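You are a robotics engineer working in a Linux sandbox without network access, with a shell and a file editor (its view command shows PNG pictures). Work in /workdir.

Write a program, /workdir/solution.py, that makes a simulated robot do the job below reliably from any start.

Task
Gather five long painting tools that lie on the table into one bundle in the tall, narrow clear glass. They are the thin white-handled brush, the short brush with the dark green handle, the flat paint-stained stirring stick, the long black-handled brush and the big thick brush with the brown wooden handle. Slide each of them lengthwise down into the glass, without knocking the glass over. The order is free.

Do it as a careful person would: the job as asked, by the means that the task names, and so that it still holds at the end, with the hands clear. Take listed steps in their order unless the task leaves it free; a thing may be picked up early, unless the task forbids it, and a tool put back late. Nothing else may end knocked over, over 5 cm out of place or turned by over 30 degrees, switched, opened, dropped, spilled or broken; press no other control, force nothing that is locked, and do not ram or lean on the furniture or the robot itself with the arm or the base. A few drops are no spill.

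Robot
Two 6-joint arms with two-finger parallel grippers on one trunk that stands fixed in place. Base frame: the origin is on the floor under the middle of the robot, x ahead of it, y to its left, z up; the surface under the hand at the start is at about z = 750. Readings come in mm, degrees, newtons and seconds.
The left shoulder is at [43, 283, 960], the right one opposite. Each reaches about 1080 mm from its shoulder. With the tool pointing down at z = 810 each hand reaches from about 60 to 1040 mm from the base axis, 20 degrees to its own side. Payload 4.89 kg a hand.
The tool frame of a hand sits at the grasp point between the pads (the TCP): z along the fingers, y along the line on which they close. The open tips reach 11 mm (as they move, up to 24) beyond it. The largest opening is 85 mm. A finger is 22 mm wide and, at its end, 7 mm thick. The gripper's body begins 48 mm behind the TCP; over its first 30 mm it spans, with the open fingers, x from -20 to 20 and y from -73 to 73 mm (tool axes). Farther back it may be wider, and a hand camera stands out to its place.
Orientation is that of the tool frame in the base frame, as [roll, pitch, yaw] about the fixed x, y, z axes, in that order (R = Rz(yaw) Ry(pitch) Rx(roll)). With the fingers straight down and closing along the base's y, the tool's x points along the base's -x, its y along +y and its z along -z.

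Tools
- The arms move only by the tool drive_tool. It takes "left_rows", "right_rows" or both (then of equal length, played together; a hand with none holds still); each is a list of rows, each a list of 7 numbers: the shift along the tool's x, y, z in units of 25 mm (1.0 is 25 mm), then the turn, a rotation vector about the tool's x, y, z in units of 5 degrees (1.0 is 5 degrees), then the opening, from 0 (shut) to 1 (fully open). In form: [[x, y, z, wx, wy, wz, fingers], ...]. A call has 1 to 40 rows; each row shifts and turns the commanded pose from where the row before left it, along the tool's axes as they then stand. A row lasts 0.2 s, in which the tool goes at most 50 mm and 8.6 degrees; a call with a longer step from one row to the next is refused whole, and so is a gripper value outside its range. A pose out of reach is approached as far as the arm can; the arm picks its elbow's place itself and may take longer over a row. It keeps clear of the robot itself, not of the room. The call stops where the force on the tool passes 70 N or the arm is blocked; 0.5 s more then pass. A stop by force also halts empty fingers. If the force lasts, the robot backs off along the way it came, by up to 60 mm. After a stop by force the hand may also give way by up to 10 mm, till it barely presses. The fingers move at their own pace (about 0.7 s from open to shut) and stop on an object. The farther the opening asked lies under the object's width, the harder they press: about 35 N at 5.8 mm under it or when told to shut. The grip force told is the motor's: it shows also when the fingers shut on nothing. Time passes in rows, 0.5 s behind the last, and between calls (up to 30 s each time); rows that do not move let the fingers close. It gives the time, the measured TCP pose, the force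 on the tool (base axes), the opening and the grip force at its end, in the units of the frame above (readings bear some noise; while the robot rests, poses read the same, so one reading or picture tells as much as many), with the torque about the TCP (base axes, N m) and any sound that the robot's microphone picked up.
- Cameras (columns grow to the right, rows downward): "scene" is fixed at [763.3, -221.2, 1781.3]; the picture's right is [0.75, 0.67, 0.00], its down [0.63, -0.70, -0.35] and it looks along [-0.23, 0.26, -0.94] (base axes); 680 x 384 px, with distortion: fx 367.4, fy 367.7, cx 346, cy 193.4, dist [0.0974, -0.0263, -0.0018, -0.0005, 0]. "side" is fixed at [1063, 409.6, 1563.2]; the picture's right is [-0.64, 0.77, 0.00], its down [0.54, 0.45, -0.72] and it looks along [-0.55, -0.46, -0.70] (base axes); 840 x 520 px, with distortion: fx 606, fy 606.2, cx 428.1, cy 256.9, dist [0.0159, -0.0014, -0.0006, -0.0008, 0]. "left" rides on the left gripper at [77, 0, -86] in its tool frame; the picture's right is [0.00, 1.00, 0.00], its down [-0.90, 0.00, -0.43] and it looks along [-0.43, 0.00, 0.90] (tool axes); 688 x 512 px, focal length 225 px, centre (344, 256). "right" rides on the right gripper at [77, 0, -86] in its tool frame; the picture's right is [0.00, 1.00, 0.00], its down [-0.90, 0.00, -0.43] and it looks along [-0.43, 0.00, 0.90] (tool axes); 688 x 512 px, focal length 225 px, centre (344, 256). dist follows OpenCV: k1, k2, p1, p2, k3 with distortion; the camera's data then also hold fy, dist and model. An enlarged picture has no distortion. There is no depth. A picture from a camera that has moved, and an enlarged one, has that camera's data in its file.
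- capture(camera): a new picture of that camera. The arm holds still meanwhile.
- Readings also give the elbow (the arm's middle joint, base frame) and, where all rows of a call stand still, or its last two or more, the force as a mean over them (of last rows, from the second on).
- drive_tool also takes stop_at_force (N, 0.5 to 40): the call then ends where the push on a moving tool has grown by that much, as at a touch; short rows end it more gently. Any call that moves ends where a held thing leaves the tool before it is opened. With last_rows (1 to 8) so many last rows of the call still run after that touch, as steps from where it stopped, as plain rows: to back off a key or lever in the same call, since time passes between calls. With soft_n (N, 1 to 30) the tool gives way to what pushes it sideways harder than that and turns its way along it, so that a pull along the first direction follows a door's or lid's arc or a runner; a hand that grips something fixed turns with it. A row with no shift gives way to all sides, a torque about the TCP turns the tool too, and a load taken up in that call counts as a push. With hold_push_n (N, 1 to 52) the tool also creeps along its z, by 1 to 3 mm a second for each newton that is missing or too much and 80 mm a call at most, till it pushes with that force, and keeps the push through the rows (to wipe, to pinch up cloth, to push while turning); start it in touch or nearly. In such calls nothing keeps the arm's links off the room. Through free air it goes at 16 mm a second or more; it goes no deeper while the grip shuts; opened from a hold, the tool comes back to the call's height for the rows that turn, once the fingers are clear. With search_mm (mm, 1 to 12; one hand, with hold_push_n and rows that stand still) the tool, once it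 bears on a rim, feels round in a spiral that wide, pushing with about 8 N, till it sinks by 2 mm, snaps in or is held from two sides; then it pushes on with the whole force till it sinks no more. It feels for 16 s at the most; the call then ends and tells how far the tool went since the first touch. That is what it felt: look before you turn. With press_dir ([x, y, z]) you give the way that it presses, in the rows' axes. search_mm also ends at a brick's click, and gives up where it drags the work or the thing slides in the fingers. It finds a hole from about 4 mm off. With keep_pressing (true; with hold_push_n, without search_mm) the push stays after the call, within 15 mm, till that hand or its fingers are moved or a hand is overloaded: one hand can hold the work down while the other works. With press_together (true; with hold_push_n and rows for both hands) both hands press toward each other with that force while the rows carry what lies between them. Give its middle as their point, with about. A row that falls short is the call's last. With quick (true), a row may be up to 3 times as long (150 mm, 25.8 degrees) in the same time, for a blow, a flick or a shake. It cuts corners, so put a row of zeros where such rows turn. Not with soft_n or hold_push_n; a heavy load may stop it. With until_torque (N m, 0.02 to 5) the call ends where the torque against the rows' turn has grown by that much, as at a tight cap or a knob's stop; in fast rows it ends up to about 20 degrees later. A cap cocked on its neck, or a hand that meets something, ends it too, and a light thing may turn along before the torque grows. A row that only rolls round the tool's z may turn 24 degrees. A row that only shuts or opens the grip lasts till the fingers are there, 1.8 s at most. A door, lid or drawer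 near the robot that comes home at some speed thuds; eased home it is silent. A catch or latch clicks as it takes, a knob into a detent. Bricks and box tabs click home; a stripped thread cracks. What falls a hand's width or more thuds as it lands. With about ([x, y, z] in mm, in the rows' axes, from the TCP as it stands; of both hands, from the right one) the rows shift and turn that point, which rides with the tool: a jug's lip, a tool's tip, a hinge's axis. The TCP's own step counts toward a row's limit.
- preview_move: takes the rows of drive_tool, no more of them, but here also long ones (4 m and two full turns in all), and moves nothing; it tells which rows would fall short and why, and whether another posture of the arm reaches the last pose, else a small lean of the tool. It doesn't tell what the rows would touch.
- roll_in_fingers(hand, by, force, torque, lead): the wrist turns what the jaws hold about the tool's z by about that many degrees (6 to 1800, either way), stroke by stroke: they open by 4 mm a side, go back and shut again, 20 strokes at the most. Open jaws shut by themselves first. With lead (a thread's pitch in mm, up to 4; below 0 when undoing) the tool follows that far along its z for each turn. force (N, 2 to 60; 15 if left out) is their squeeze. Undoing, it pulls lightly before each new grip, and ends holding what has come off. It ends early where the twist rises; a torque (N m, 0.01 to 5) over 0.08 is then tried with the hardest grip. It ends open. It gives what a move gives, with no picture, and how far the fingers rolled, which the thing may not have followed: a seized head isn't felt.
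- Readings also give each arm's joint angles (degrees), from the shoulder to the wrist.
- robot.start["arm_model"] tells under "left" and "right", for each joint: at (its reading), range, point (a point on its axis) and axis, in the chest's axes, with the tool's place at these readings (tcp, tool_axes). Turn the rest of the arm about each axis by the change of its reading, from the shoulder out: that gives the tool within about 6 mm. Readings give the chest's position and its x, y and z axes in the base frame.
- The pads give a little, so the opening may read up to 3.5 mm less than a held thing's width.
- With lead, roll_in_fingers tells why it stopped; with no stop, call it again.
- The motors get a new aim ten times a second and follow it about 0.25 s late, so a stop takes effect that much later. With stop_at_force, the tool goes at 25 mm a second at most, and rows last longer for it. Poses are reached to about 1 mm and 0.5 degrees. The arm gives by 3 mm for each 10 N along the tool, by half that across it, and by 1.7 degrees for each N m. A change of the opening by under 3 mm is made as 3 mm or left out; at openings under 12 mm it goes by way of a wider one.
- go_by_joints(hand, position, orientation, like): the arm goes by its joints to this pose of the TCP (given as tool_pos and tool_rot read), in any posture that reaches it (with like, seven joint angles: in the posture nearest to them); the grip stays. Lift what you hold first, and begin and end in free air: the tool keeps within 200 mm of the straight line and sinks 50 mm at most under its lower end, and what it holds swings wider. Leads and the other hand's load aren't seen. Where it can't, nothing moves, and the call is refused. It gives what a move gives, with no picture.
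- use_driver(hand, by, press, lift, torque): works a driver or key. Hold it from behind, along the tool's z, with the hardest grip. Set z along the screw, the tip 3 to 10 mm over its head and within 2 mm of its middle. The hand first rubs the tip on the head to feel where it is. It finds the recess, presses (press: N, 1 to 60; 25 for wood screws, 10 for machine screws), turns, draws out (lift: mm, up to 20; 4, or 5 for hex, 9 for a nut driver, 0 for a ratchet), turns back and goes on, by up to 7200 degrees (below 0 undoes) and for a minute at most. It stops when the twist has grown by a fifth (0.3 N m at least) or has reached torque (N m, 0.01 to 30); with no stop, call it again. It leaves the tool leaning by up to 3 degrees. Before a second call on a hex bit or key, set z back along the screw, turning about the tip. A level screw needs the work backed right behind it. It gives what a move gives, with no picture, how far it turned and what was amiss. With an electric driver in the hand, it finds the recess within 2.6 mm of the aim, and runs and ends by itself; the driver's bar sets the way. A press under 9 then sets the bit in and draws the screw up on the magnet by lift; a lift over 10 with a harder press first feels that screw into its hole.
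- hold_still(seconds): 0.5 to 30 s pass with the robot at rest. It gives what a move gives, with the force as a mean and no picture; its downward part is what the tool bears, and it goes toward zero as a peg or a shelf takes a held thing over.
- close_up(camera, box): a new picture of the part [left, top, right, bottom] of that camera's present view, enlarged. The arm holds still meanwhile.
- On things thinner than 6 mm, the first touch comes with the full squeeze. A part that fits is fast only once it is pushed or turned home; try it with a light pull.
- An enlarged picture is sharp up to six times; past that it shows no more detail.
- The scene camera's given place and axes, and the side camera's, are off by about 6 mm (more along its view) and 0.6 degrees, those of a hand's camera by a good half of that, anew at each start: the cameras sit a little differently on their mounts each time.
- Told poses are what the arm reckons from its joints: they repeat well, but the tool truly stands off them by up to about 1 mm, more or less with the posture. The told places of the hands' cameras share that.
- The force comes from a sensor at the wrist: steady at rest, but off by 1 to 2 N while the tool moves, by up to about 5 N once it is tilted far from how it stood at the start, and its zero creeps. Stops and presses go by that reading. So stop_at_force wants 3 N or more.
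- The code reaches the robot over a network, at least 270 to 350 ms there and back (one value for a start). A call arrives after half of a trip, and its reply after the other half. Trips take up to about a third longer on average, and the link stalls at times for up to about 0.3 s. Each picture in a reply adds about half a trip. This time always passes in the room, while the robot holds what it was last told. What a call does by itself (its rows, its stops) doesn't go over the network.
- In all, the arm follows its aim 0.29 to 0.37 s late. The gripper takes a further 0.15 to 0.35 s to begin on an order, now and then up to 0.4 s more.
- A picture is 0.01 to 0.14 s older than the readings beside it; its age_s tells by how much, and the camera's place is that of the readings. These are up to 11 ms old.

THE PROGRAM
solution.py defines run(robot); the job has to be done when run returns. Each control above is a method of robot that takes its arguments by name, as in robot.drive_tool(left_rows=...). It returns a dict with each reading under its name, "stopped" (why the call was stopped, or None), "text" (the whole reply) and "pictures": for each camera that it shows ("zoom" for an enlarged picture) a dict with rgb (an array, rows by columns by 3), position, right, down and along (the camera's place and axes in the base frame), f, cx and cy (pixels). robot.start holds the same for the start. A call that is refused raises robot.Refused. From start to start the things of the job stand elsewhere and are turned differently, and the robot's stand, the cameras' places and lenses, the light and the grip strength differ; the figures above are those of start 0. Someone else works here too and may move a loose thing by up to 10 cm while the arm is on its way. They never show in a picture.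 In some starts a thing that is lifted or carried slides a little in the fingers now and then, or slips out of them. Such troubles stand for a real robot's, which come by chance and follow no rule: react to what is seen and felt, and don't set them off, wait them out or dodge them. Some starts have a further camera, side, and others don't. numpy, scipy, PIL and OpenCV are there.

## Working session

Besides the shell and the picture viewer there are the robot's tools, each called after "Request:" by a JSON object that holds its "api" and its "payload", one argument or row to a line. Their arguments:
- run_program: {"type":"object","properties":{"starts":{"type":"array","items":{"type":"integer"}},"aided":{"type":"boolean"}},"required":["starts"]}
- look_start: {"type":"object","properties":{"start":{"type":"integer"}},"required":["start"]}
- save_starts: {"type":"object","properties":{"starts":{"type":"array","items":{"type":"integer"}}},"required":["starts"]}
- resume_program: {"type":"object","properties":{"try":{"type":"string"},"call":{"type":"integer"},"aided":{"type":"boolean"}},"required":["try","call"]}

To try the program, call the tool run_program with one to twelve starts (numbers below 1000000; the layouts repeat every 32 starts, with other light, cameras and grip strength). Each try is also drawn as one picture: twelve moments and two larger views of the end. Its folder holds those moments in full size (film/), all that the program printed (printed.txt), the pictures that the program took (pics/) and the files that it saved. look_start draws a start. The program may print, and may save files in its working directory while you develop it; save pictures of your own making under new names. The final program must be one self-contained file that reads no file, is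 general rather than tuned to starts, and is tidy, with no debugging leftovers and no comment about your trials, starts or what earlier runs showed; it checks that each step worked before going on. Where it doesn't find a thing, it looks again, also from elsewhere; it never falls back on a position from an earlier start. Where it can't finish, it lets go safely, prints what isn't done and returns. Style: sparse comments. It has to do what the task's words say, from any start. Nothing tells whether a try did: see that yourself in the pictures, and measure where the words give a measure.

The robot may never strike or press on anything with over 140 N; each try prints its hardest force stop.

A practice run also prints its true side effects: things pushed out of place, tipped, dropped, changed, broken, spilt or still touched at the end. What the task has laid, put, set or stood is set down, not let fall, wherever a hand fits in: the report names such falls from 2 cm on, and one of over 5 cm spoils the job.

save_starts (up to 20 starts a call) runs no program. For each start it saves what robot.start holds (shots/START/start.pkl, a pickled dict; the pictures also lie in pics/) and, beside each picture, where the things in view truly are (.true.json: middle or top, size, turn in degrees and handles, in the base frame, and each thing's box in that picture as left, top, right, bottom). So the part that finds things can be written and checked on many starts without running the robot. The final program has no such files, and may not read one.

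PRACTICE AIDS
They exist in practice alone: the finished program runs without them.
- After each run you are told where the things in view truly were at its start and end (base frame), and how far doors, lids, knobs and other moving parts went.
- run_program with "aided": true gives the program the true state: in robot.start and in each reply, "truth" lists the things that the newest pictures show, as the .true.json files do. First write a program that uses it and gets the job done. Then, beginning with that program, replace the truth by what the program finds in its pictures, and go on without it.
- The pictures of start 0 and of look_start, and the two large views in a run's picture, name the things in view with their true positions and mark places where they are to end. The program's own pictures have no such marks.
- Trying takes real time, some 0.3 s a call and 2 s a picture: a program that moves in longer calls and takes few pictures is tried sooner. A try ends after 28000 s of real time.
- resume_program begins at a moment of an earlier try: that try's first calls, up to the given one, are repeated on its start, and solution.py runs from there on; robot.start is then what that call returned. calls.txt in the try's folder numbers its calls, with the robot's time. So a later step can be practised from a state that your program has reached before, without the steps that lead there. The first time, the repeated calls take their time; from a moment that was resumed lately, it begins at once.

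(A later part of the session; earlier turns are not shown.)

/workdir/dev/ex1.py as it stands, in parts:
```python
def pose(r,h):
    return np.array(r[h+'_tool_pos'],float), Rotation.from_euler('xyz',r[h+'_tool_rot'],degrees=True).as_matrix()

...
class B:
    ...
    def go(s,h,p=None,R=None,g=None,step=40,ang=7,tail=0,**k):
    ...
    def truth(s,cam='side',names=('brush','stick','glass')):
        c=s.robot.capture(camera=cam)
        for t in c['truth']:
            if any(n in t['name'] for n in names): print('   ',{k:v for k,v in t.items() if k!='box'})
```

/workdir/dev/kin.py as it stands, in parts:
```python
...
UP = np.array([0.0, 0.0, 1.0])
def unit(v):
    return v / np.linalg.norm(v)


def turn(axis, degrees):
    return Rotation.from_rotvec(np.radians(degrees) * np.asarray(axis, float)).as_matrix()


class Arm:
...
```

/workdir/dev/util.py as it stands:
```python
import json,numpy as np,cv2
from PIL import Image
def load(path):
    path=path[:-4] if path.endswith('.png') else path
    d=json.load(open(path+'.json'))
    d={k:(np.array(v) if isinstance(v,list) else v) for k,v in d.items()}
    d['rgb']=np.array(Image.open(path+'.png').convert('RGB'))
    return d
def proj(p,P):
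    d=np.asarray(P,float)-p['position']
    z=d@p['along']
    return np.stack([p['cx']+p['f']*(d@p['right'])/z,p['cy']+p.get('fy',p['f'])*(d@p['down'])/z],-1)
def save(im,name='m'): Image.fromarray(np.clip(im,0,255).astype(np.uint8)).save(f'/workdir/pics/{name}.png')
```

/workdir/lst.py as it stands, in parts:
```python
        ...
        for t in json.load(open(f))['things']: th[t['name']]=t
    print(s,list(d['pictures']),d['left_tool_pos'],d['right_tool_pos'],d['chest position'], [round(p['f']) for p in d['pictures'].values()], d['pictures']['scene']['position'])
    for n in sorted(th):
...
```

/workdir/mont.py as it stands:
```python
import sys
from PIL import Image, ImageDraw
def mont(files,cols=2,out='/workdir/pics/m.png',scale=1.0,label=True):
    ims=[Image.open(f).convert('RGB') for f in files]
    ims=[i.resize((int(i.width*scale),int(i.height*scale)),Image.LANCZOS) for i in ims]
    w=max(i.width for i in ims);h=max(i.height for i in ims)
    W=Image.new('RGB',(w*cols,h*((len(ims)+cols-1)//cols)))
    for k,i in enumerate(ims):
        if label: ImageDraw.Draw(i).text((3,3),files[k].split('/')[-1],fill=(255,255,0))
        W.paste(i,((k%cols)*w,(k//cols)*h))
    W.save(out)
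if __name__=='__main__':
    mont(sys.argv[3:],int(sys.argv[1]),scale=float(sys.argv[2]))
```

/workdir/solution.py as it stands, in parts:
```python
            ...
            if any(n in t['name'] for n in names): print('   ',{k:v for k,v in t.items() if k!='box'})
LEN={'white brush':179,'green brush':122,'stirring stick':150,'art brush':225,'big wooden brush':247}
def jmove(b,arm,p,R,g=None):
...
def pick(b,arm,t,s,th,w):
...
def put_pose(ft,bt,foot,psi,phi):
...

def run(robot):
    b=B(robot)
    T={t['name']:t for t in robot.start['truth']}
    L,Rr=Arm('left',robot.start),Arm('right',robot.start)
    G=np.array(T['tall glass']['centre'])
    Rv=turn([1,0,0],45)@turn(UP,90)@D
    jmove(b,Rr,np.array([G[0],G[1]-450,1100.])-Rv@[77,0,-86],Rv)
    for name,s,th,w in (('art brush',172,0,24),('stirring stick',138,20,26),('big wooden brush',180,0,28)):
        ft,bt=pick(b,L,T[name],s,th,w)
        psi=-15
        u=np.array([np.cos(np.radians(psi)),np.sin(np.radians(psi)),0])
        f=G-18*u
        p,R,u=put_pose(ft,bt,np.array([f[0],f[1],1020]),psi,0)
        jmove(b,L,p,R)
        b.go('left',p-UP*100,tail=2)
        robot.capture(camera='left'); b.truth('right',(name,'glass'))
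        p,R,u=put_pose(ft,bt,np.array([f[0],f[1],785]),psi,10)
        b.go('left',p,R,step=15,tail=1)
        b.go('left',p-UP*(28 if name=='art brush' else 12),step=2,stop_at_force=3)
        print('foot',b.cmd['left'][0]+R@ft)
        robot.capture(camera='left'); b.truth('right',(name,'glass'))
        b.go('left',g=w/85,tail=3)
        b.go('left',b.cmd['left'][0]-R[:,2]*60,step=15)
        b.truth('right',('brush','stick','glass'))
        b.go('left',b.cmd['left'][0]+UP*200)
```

View /workdir/pics/m.png

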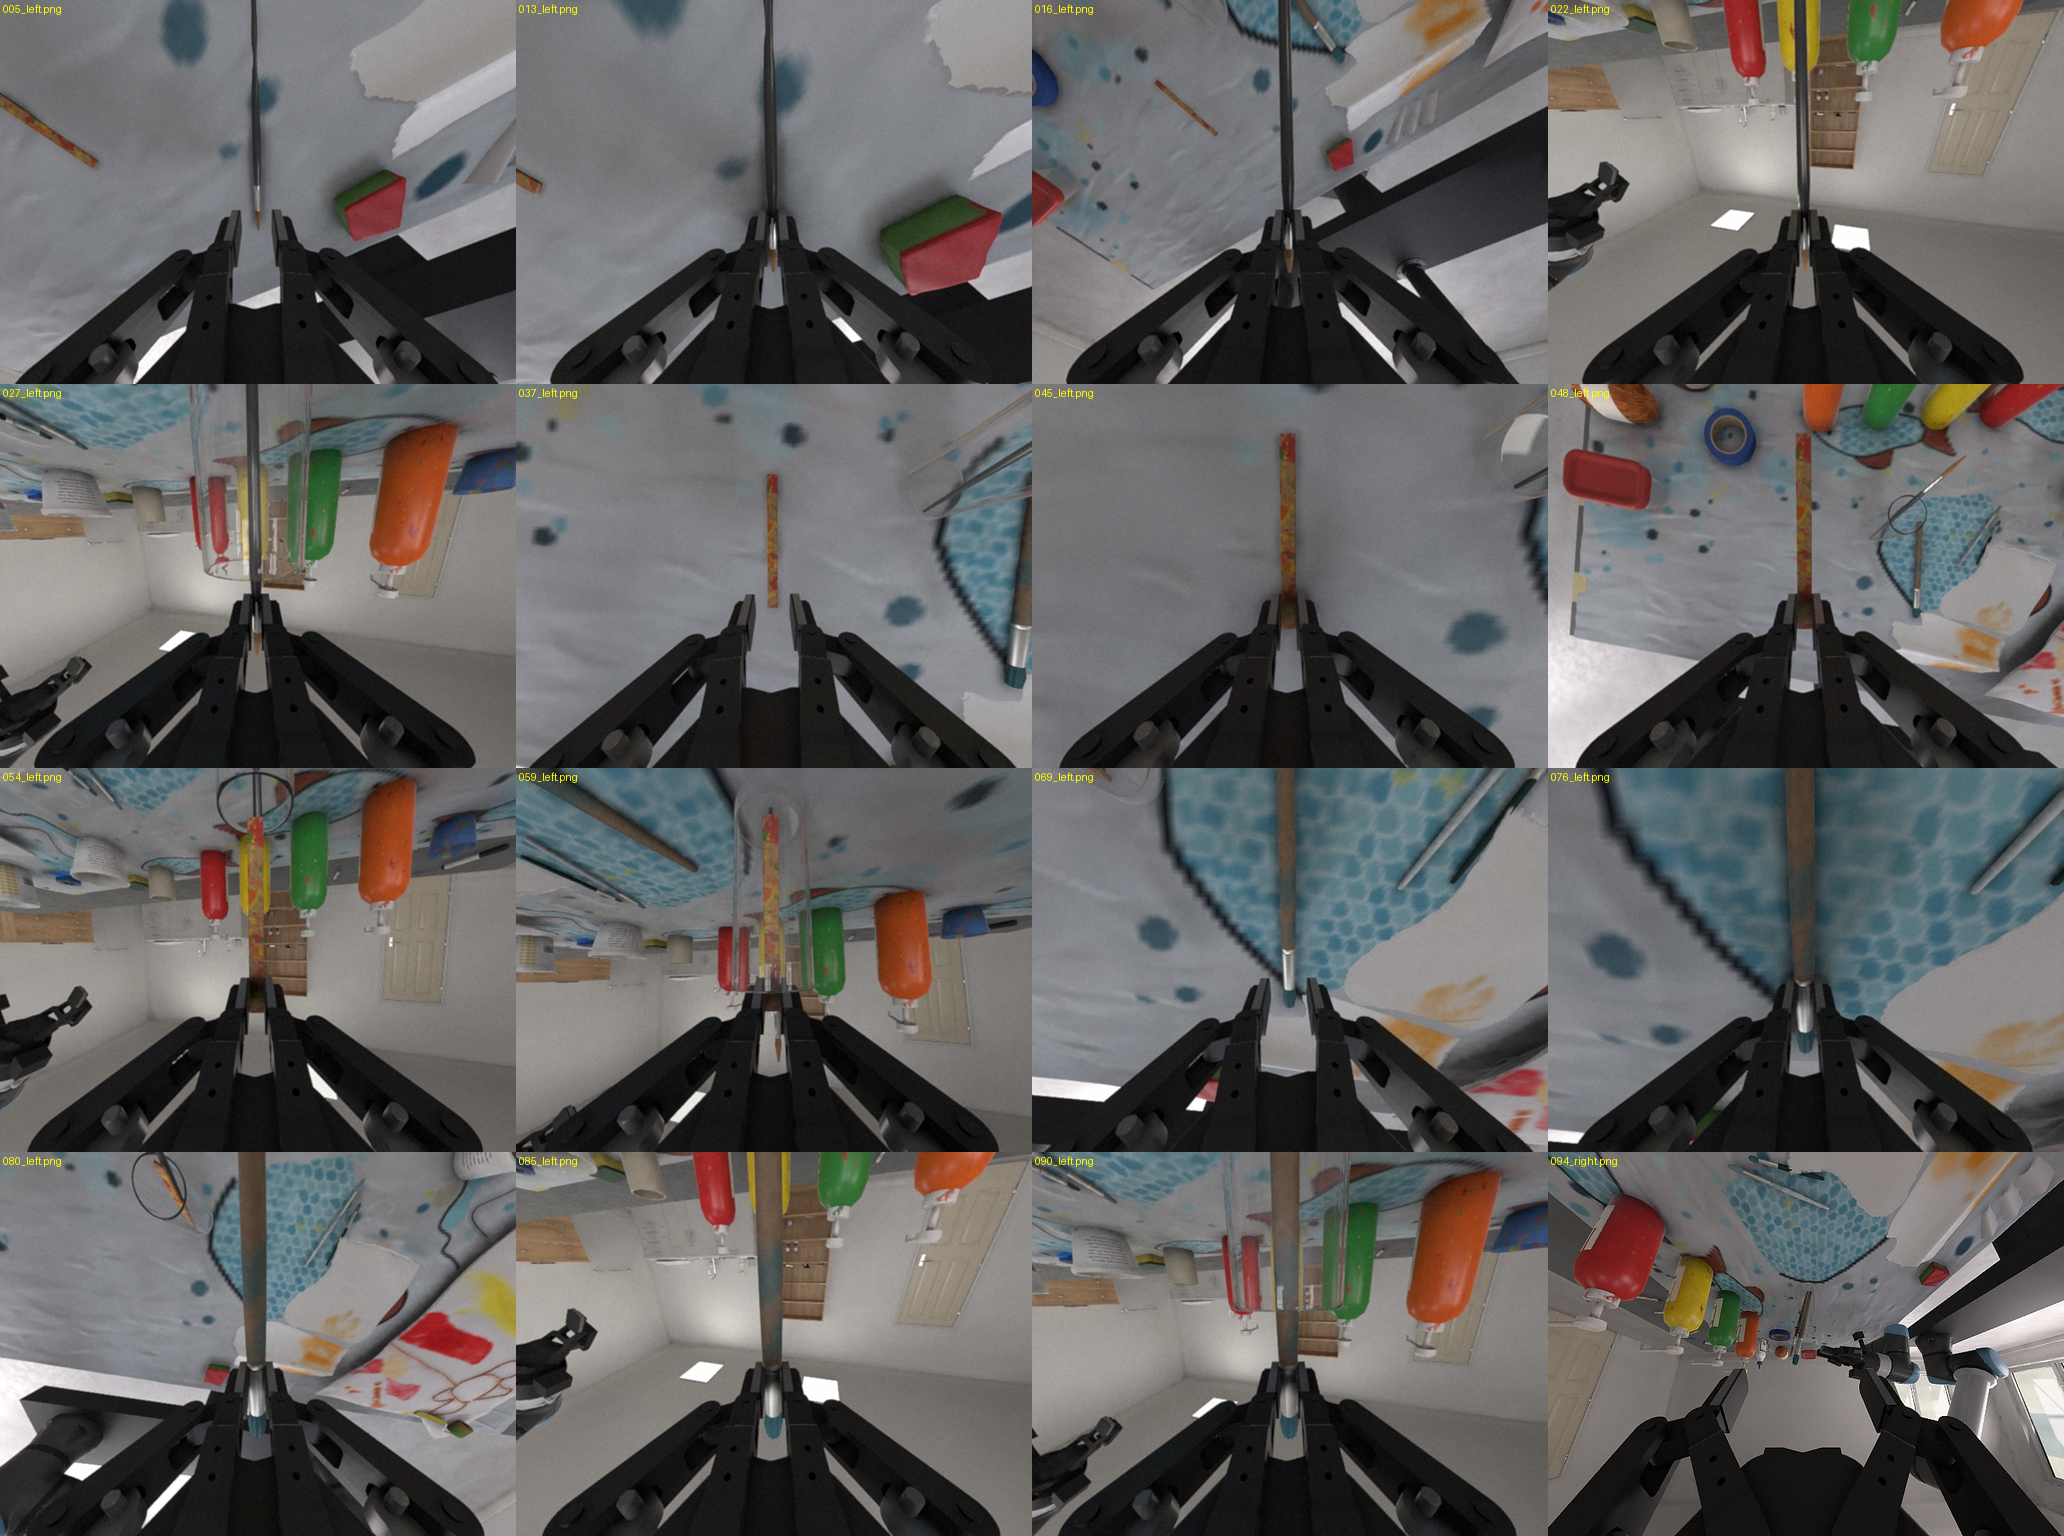

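```bash
cd /workdir/dev; python3 - <<'E'
s=open('t.py').read()
head=s[:s.index('def run(robot)')]
open('ex2.py','w').write(head)
E
cat > t.py <<'E'
def aim(cam,target,xhint):
    z=unit(np.array(target,float)-cam); x=unit(xhint-z*(xhint@z)); R=np.column_stack([x,np.cross(z,x),z])
    return cam-R@[77,0,-86],R
def zoom(b,h,pts,pad=8):
    p,R=pose(b.r,h)
    d=(np.array(pts)-p)@R-[77,0,-86]
    z=d@[-.4305,0,.9026]; u=344+225.3*d[:,1]/z; v=256+225.3*(d@[-.9026,0,-.4305])/z
    return b.robot.close_up(camera=h,box=[int(max(0,u.min()-pad)),int(max(0,v.min()-pad)),int(min(688,u.max()+pad)),int(min(512,v.max()+pad))])
def run(robot):
    b=B(robot)
    T={t['name']:t for t in robot.start['truth']}
    L,Rr=Arm('left',robot.start),Arm('right',robot.start)
    G=np.array(T['tall glass']['centre'])
    jmove(b,L,np.array([450,450,1150.]),D)
    for n in LEN:
        t=T[n]; yaw=np.radians(t['yaw']); bb=np.array([np.cos(yaw),np.sin(yaw),0]); c=np.array(t['centre'])
        x=np.cross(UP,bb); x*=np.sign(-x[0]+.3*x[1])
        p,R=aim(c+UP*400,c,x)
        jmove(b,Rr,p,R); b.go('right',tail=3)
        r=zoom(b,'right',[c+bb*LEN[n]/2,c-bb*LEN[n]/2]); print(n,r['text'],r['pictures']['zoom']['rgb'].shape)
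    psi=15;u=np.array([np.cos(np.radians(psi)),np.sin(np.radians(psi)),0]);v=np.cross(UP,u)
    jmove(b,L,*aim(G+v*400+UP*480,G+UP*130,UP))
    for name,s,th,w,zf,phi in (('green brush',106,20,17,805,20),('white brush',150,0,18,775,10)):
        ft,bt=pick(b,Rr,T[name],s,th,w)
        b.truth('left',('brush','paper'))
        f=G-18*u
        p,R,u=put_pose(ft,bt,np.array([f[0],f[1],1020]),psi,0)
        jmove(b,Rr,p,R)
        b.go('right',p-UP*100,tail=2)
        zoom(b,'left',[G+UP*75+u*110,G+UP*75-u*110,G+UP*280,G])
        p,R,u=put_pose(ft,bt,np.array([f[0],f[1],zf]),psi,phi)
        b.go('right',p,R,step=15,tail=1,stop_at_force=4)
        zoom(b,'left',[G+UP*75+u*70,G+UP*75-u*70,G+UP*160,G-UP*75])
        b.go('right',g=w/85,tail=3)
        b.go('right',b.cmd['right'][0]-R[:,2]*60,step=15)
        b.truth('left',('brush','stick','glass'))
        zoom(b,'left',[G+UP*75+u*70,G+UP*75-u*70,G+UP*160,G-UP*75])
        b.go('right',b.cmd['right'][0]+UP*200)
E
cat kin.py ex1.py ex2.py t.py > ../solution.py
```

```text
(no output)
```

Request:
{"api": "run_program", "payload": {
  "starts": [0],
  "aided": true
}}

```text
start 0: the program ran to its end; ended at 120 s after 65 calls; force stops 0; side effects: none; picture: runs/006_start0/film.png
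truly, at the start (base frame, mm): white brush middle [730.0, -176.0, 753.0], turned -21.0 degrees; tall glass middle [693.0, 91.0, 825.0], turned 68.0 degrees; green brush middle [720.0, -203.0, 753.0], turned -13.0 degrees; stirring stick middle [605.0, 248.0, 752.0], turned -168.0 degrees; art brush middle [465.0, 77.0, 755.0], turned 147.0 degrees; big wooden brush middle [614.0, -45.0, 756.0], turned -168.0 degrees; folded kitchen paper middle [437.0, -174.0, 761.0], its own corners [[478.0, -328.0, 751.0], [502.0, -54.0, 750.0], [362.0, -23.0, 750.0], [377.0, -289.0, 751.0]], 100% lying open; used kitchen paper middle [608.0, -277.0, 751.0], its own corners [[498.0, -338.0, 750.0], [703.0, -395.0, 750.0], [719.0, -195.0, 758.0], [531.0, -128.0, 750.0]], 100% lying open
truly, at the end (base frame, mm): white brush middle [704.0, 93.0, 851.0], turned 10.0 degrees; tall glass middle [693.0, 91.0, 825.0], turned 68.0 degrees; green brush middle [703.0, 100.0, 824.0], turned 45.0 degrees; stirring stick middle [605.0, 248.0, 752.0], turned -168.0 degrees; art brush middle [465.0, 77.0, 755.0], turned 147.0 degrees; big wooden brush middle [614.0, -45.0, 756.0], turned -168.0 degrees; green paint pump middle [974.0, 140.0, 988.0], slid to -0.0 (shut 0.0, open 13.0); orange paint pump middle [944.0, 275.0, 988.0], slid to -0.0 (shut 0.0, open 13.0); yellow paint pump middle [1004.0, 5.0, 988.0], slid to -0.0 (shut 0.0, open 13.0); lid middle [670.0, 690.0, 809.0], turned 90.0 degrees
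truly, parts that move: yellow paint pump slides from 0 (shut) to 13 (open) mm: -0 at the start, -0 to -0 on the way, -0 at the end; red paint pump slides from 0 (shut) to 13 (open) mm: -0 at the start, -0 to -0 on the way, -0 at the end; green paint pump slides from 0 (shut) to 13 (open) mm: -0 at the start, -0 to -0 on the way, -0 at the end; orange paint pump slides from 0 (shut) to 13 (open) mm: -0 at the start, -0 to -0 on the way, -0 at the end
1056.0]}
    {'name': 'green brush', 'centre': [703.0, 100.0, 824.0], 'size': [122.0, 6.0, 5.0], 'yaw': 45.0, 'tilt': 84, 'foot_top_z': [764.0, 884.0]}
    {'name': 'art brush', 'centre': [465.0, 77.0, 755.0], 'size': [225.0, 9.0, 10.0], 'yaw': 147.0, 'tilt': 0, 'foot_top_z': [750.0, 760.0]}
    {'name': 'big wooden brush', 'centre': [614.0, -45.0, 756.0], 'size': [247.0, 14.0, 12.0], 'yaw': -168.0, 'tilt': 0, 'foot_top_z': [750.0, 762.0]}
    {'name': 'used kitchen paper', 'centre': [608.0, -277.0, 751.0], 'corners': [[509.0, -352.0, 750.0], [703.0, -395.0, 750.0], [719.0, -194.0, 750.0], [531.0, -128.0, 750.0]], 'top_z': 754.0, 'own_corners': [[498.0, -338.0, 750.0], [703.0, -395.0, 750.0], [719.0, -194.0, 750.0], [531.0, -128.0, 750.0]], 'lies_open': 1.0}
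    {'name': 'brush pot', 'centre': [1050.0, -350.0, 799.0], 'size': [80.0, 80.0, 98.0], 'yaw': 90.0, 'tilt': 0, 'foot_top_z': [750.0, 848.0]}
q [ 7. 37. 50. 87. 90. 28.] [ 37.  35.  93. 218. 112.   0.]
102.8 right jmove 14 [ 0.6  0.7 -0.9] None [37.0, 34.7, 0.0, 92.9, 217.4, 112.2, 0.1] 5.8
104.9 right pos [ 654.5   81.5 1069.7] err [ 0.   0.5 -0.5] [-0.   0.2 -0.2] F [-1.0, -2.3, 2.0] w 5.8 33.3 None []
112.3 right pos [680.   88.3 926.3] err [-0.   0.5 -0.4] [-0.1 -0.  -0.2] F [-1.3, -1.8, 2.0] w 5.8 33.6 None []
115.0 right pos [679.9  88.3 926.4] err [-0.1  0.5 -0.3] [-0.1 -0.  -0.2] F [-1.2, -1.6, 1.9] w 17.9 0.0 None []
117.0 right pos [623.4  73.  936.6] err [ 0.5  0.5 -0.6] [-0.1 -0.  -0.2] F [-1.5, -2.4, 1.1] w 17.9 0.0 None []
    {'name': 'white brush', 'centre': [704.0, 93.0, 851.0], 'size': [179.0, 6.0, 6.0], 'yaw': 10.0, 'tilt': 76, 'foot_top_z': [764.0, 938.0]}
    {'name': 'tall glass', 'centre': [693.0, 91.0, 825.0], 'size': [64.0, 62.0, 150.0], 'yaw': 68.0, 'tilt': 0, 'foot_top_z': [750.0, 900.0]}
    {'name': 'green brush', 'centre': [703.0, 100.0, 824.0], 'size': [122.0, 6.0, 5.0], 'yaw': 45.0, 'tilt': 84, 'foot_top_z': [764.0, 884.0]}
    {'name': 'stirring stick', 'centre': [605.0, 248.0, 752.0], 'size': [150.0, 12.0, 4.0], 'yaw': -168.0, 'tilt': 0, 'foot_top_z': [750.0, 754.0]}
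    {'name': 'art brush', 'centre': [465.0, 77.0, 755.0], 'size': [225.0, 9.0, 10.0], 'yaw': 147.0, 'tilt': 0, 'foot_top_z': [750.0, 760.0]}
    {'name': 'big wooden brush', 'centre': [614.0, -45.0, 756.0], 'size': [247.0, 14.0, 12.0], 'yaw': -168.0, 'tilt': 0, 'foot_top_z': [750.0, 762.0]}
120.2 right pos [ 623.    73.1 1136.7] err [ 0.1  0.6 -0.5] [-0.1  0.1 -0.2] F [-2.0, -1.9, 1.2] w 17.9 0.0 None []
```

```bash
cd /workdir; head -50 runs/006_start0/printed.txt | grep -v -e "art brush'" -e "wooden brush'" -e "stick'" -e folded -e pleated| cut -c1-200 | tail -32;  python3 mont.py 4 0.75 $(ls runs/006_start0/pics/*zoom.png) $(ls runs/006_start0/pics/*right.png | sed -n 3p)
```

```text
27.4 right pos [ 506.9  142.2 1069.3] err [-0.   0.6  0.3] [ 0.1 -0.1 -0.1] F [0.0, 0.2, -0.1] w 85.1 0.0 None []
art brush 4.41 times; it has an f, cx and cy of its own (512, 688, 3)
q [ 41.  30.  62.  92.  90. -16.] [16. 19. 78. 97. 90. 94.]
32.3 right jmove 17 [-0.3 -0.1  0. ] None [15.6, 19.3, 0.0, 77.9, 97.2, 89.8, 93.6] 85.1
34.0 right pos [ 629.7 -120.2 1070. ] err [-0.3  0.1  0. ] [0.1 0.  0.2] F [0.2, -0.2, -0.8] w 85.1 0.0 None []
big wooden brush 4.05 times; it has an f, cx and cy of its own (512, 688, 3)
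q [-24. -17. 103.  86.  90. -24.] [-39.   5.  84.  64.  47.  56.]
38.5 left jmove 15 [-0.   0.6 -0.2] None [-38.9, 4.6, 0.0, 84.2, 63.9, 46.6, 56.0] 85.1
q [16. 19. 78. 97. 90. 94.] [ 4. 48. 32. 60. 84. 16.]
41.4 right jmove 9 [-0.4 -0.1  0.2] None [4.0, 47.3, 0.0, 32.6, 60.9, 84.3, 16.0] 17.6
43.8 right pos [ 761.1 -212.5  836.8] err [-0.8  0.2  0. ] [-0.1 -0.2  0. ] F [0.5, 0.4, -1.3] w 17.6 0.0 None []
45.8 right pos [ 761.4 -212.5  782.9] err [-0.5  0.2  0.1] [-0.1 -0.2  0. ] F [0.2, 0.1, -0.9] w 17.6 0.1 None []
48.1 right pos [ 761.2 -212.5  776.6] err [-0.7  0.2  3.8] [-0.  -0.2 -0. ] F [0.0, -0.3, 0.4] w 17.6 0.1 stopped in row 7 (right hand): the force on the tool changed by as much as was asked; the comm
[-0.73968859  0.18254004 -0.18469079] [0.1, -0.4, -0.2]
51.2 right pos [ 761.2 -212.5  776.6] err [ 0.   0.  -0.5] [0. 0. 0.] F [-0.1, -0.1, 0.0] w 17.6 0.1 None []
53.2 right pos [ 761.2 -212.5  776.6] err [ 0.   0.  -0.5] [0. 0. 0.] F [-0.1, -0.3, -0.1] w 6.1 33.3 None []
55.2 right pos [ 761.1 -212.3  806.7] err [-0.1  0.2 -0.4] [-0.1  0.   0. ] F [0.0, 0.4, -1.7] w 6.1 33.5 None []
57.6 right pos [ 762.3 -212.  1077. ] err [ 1.1  0.5 -0.1] [-0.1  0.   0. ] F [-0.4, 0.5, -1.2] w 6.1 33.1 None []
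    {'name': 'green brush', 'centre': [720.0, -203.0, 1053.0], 'size': [122.0, 6.0, 5.0], 'yaw': -12.0, 'tilt': 0, 'foot_top_z': [1051.0, 1056.0]}
    {'name': 'white brush', 'centre': [730.0, -176.0, 753.0], 'size': [179.0, 6.0, 6.0], 'yaw': -21.0, 'tilt': 0, 'foot_top_z': [750.0, 756.0]}
    {'name': 'green brush', 'centre': [720.0, -203.0, 1053.0], 'size': [122.0, 6.0, 5.0], 'yaw': -12.0, 'tilt': 0, 'foot_top_z': [1051.0, 1056.0]}
    {'name': 'used kitchen paper', 'centre': [608.0, -277.0, 751.0], 'corners': [[509.0, -352.0, 750.0], [703.0, -395.0, 750.0], [719.0, -194.0, 750.0], [531.0, -128.0, 750.0]], 'top_z': 754.0, 'own_c
    {'name': 'brush pot', 'centre': [1050.0, -350.0, 799.0], 'size': [80.0, 80.0, 98.0], 'yaw': 90.0, 'tilt': 0, 'foot_top_z': [750.0, 848.0]}
q [ 4. 48. 28. 57. 84. 16.] [ 36.  28.  96. 193. 110.   8.]
62.6 right jmove 13 [1.1 0.1 1. ] None [36.3, 28.3, 0.0, 95.8, 192.4, 110.0, 8.0] 5.1
64.6 right pos [ 653.1   80.  1023.8] err [ 0.8 -0.1  0.5] [ 0.2  0.4 -0.1] F [-1.3, -1.4, 1.7] w 5.1 32.1 None []
71.0 right pos [688.8  89.8 910.4] err [0.9 0.2 0.1] [ 0.1  0.  -0.1] F [-1.0, -0.9, 1.3] w 5.1 32.6 None []
73.5 right pos [688.8  89.8 910.4] err [0.9 0.2 0.1] [ 0.1  0.  -0.1] F [-0.7, -1.0, 1.3] w 16.6 0.1 None []
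75.5 right pos [644.5  77.7 949.1] err [ 1.  -0.   0.2] [ 0.1 -0.1 -0.1] F [-1.0, -0.4, 0.2] w 16.6 0.0 None []
    {'name': 'white brush', 'centre': [730.0, -176.0, 753.0], 'size': [179.0, 6.0, 6.0], 'yaw': -21.0, 'tilt': 0, 'foot_top_z': [750.0, 756.0]}
    {'name': 'tall glass', 'centre': [693.0, 91.0, 825.0], 'size': [64.0, 62.0, 150.0], 'yaw': 68.0, 'tilt': 0, 'foot_top_z': [750.0, 900.0]}
    {'name': 'green brush', 'centre': [703.0, 100.0, 824.0], 'size': [122.0, 6.0, 5.0], 'yaw': 45.0, 'tilt': 84, 'foot_top_z': [764.0, 884.0]}
```

View /workdir/pics/m.png

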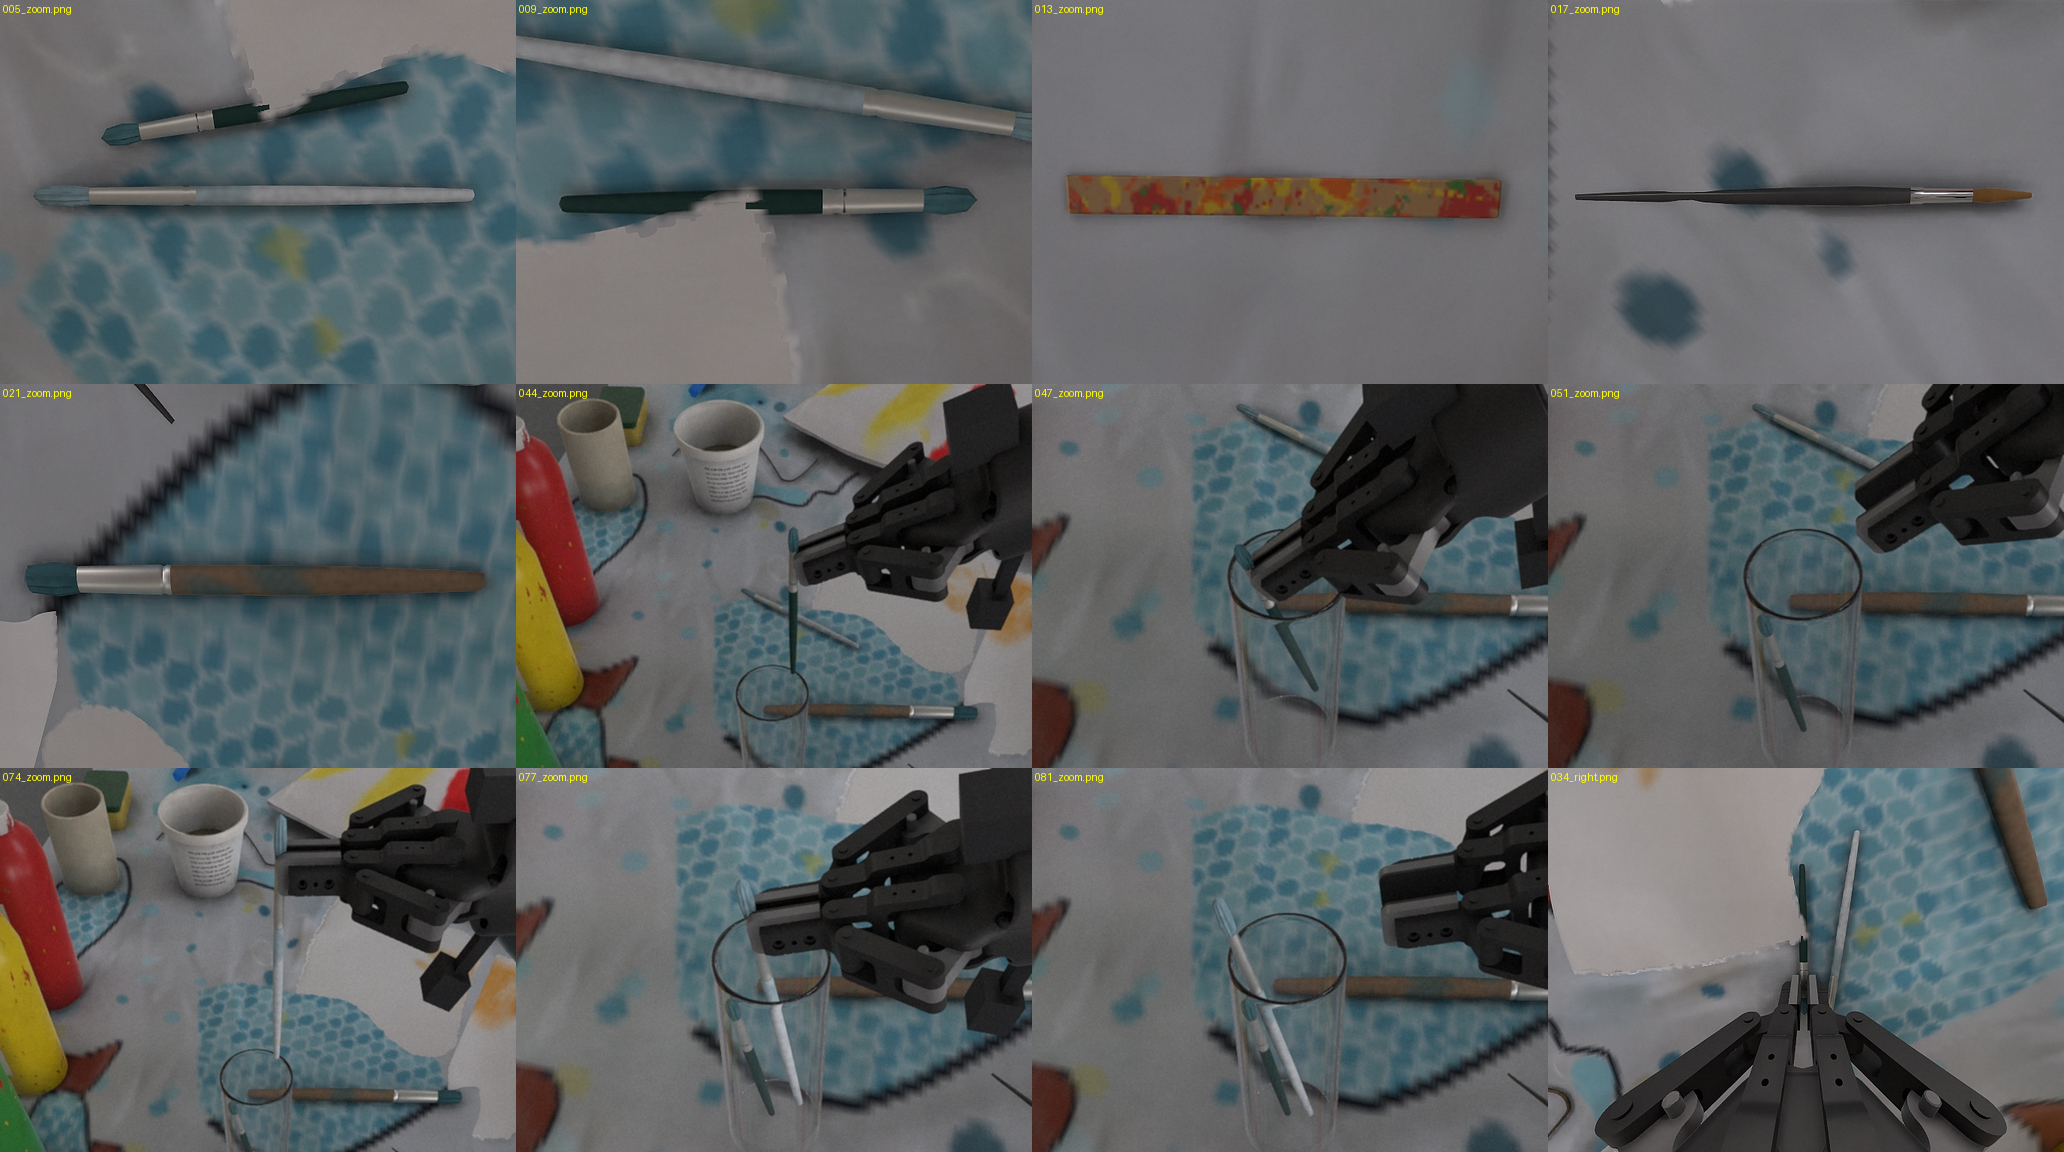

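```bash
cd /workdir/dev; python3 - <<'E'
from util import *
T={t['name']:t for t in json.load(open('../shots/0/pics/000_scene.true.json'))['things']}
out=[]
for f,n in zip(('005','009','013','017','021'),('white brush','green brush','stirring stick','art brush','big wooden brush')):
    p=load(f'../runs/006_start0/pics/{f}_zoom'); t=T[n]
    S=7; a=np.radians(t['yaw']); b=np.array([np.cos(a),np.sin(a),0]); v=np.array([-b[1],b[0],0])
    s,w=np.meshgrid(np.arange(-10,265,1/S),np.arange(-14,14,1/S))
    P=np.array(t['centre'])+(s[...,None]-t['size'][0]/2)*b+w[...,None]*v
    uv=(proj(p,P)-.5).astype(np.float32)
    im=cv2.remap(p['rgb'],uv[...,0],uv[...,1],cv2.INTER_CUBIC)
    im=np.clip(im*1.4,0,255).astype(np.uint8)
    for a in range(0,260,10):
        im[:14,(a+10)*S]=(255,255,0); cv2.putText(im,str(a),((a+10)*S+2,24),0,.4,(255,255,0))
    for a in range(-10,11,5): im[(a+14)*S,::20]=(255,0,0)
    out.append(im)
save(np.vstack(out))
E
```

```text
(no output)
```

View /workdir/pics/m.png

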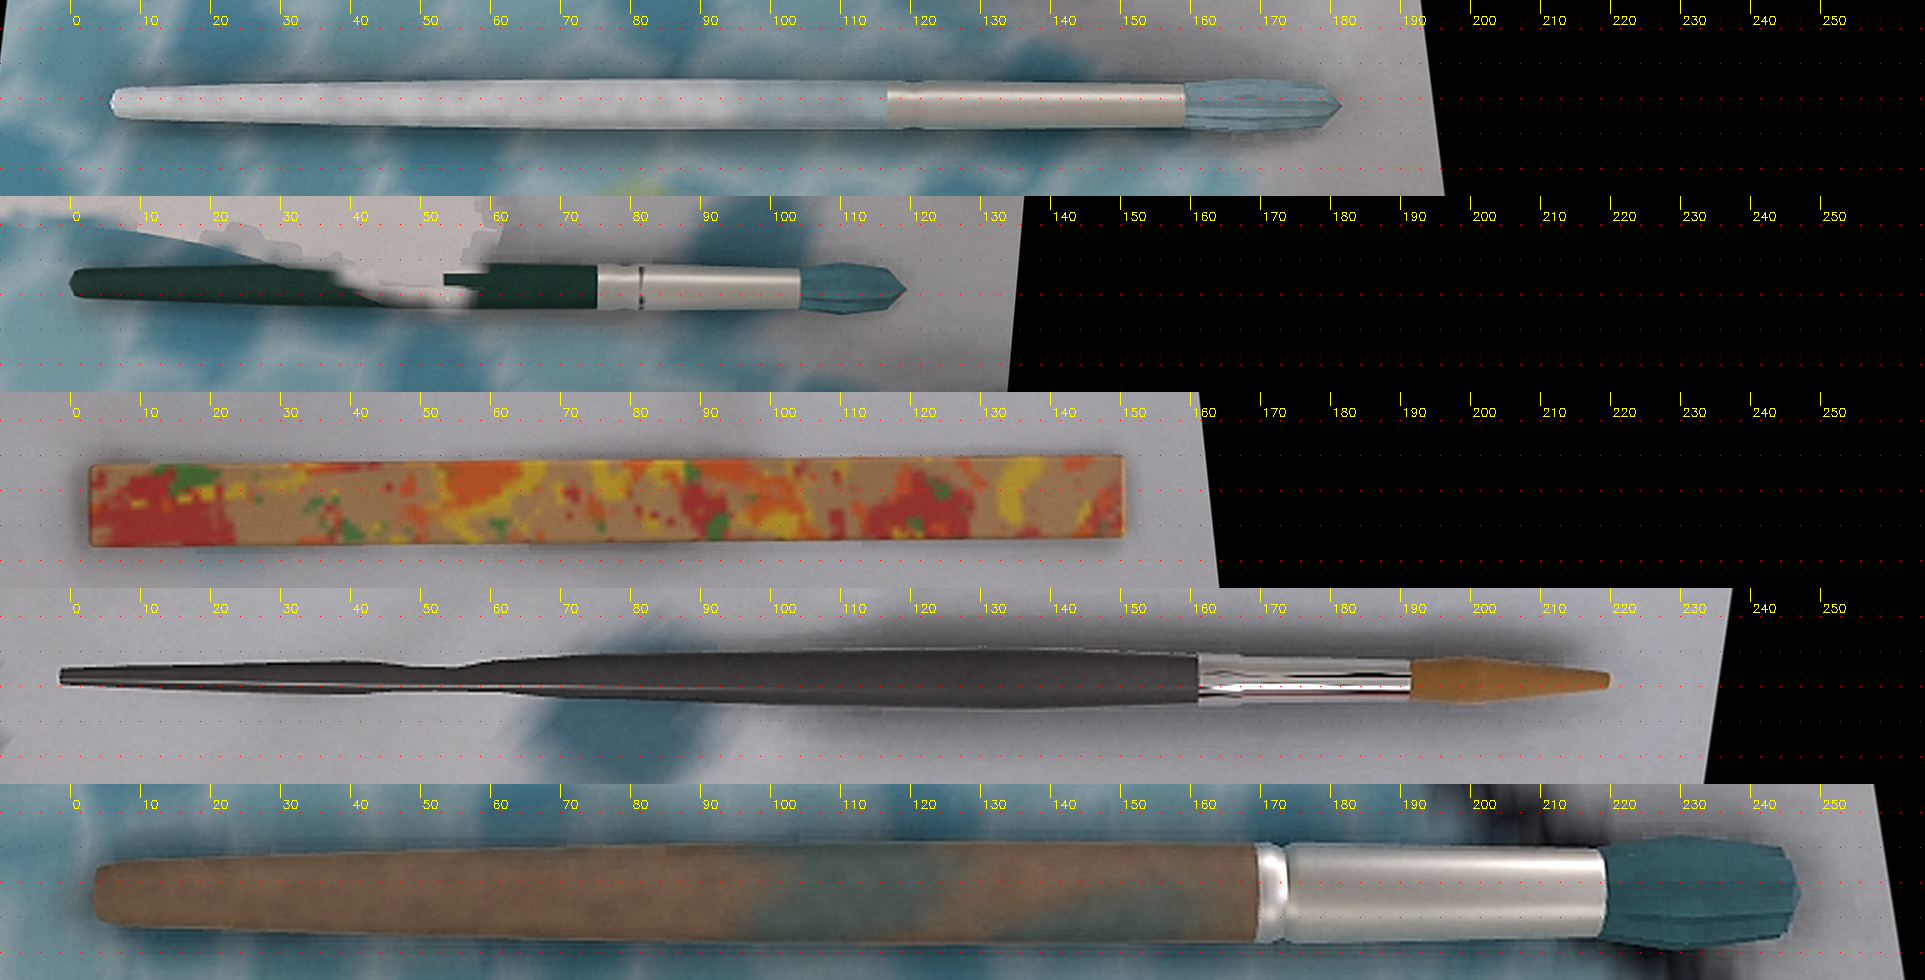

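```bash
cd /workdir/dev; cat > t.py <<'E'
def run(robot):
    b=B(robot)
    for h,sg,y in(('left',1,200),('right',-1,-60)):
        a=Arm(h,robot.start)
        R=turn(UP,-60*sg)@D
        jmove(b,a,np.array([570,y+60*sg,1170.])-R@[77,0,-86],R); b.go(h,tail=1)
        robot.close_up(camera=h,box=[159,5,529,280])
        R=turn(UP,90*sg)@D
        jmove(b,a,np.array([590,y,1300.])-R@[77,0,-86],R); b.go(h,tail=1)
        for l in(117,342):
            for t in(0,110):
                robot.close_up(camera=h,box=[l,t,l+229,t+170])
E
cat kin.py ex1.py ex2.py t.py > ../solution.py
```

```text
(no output)
```

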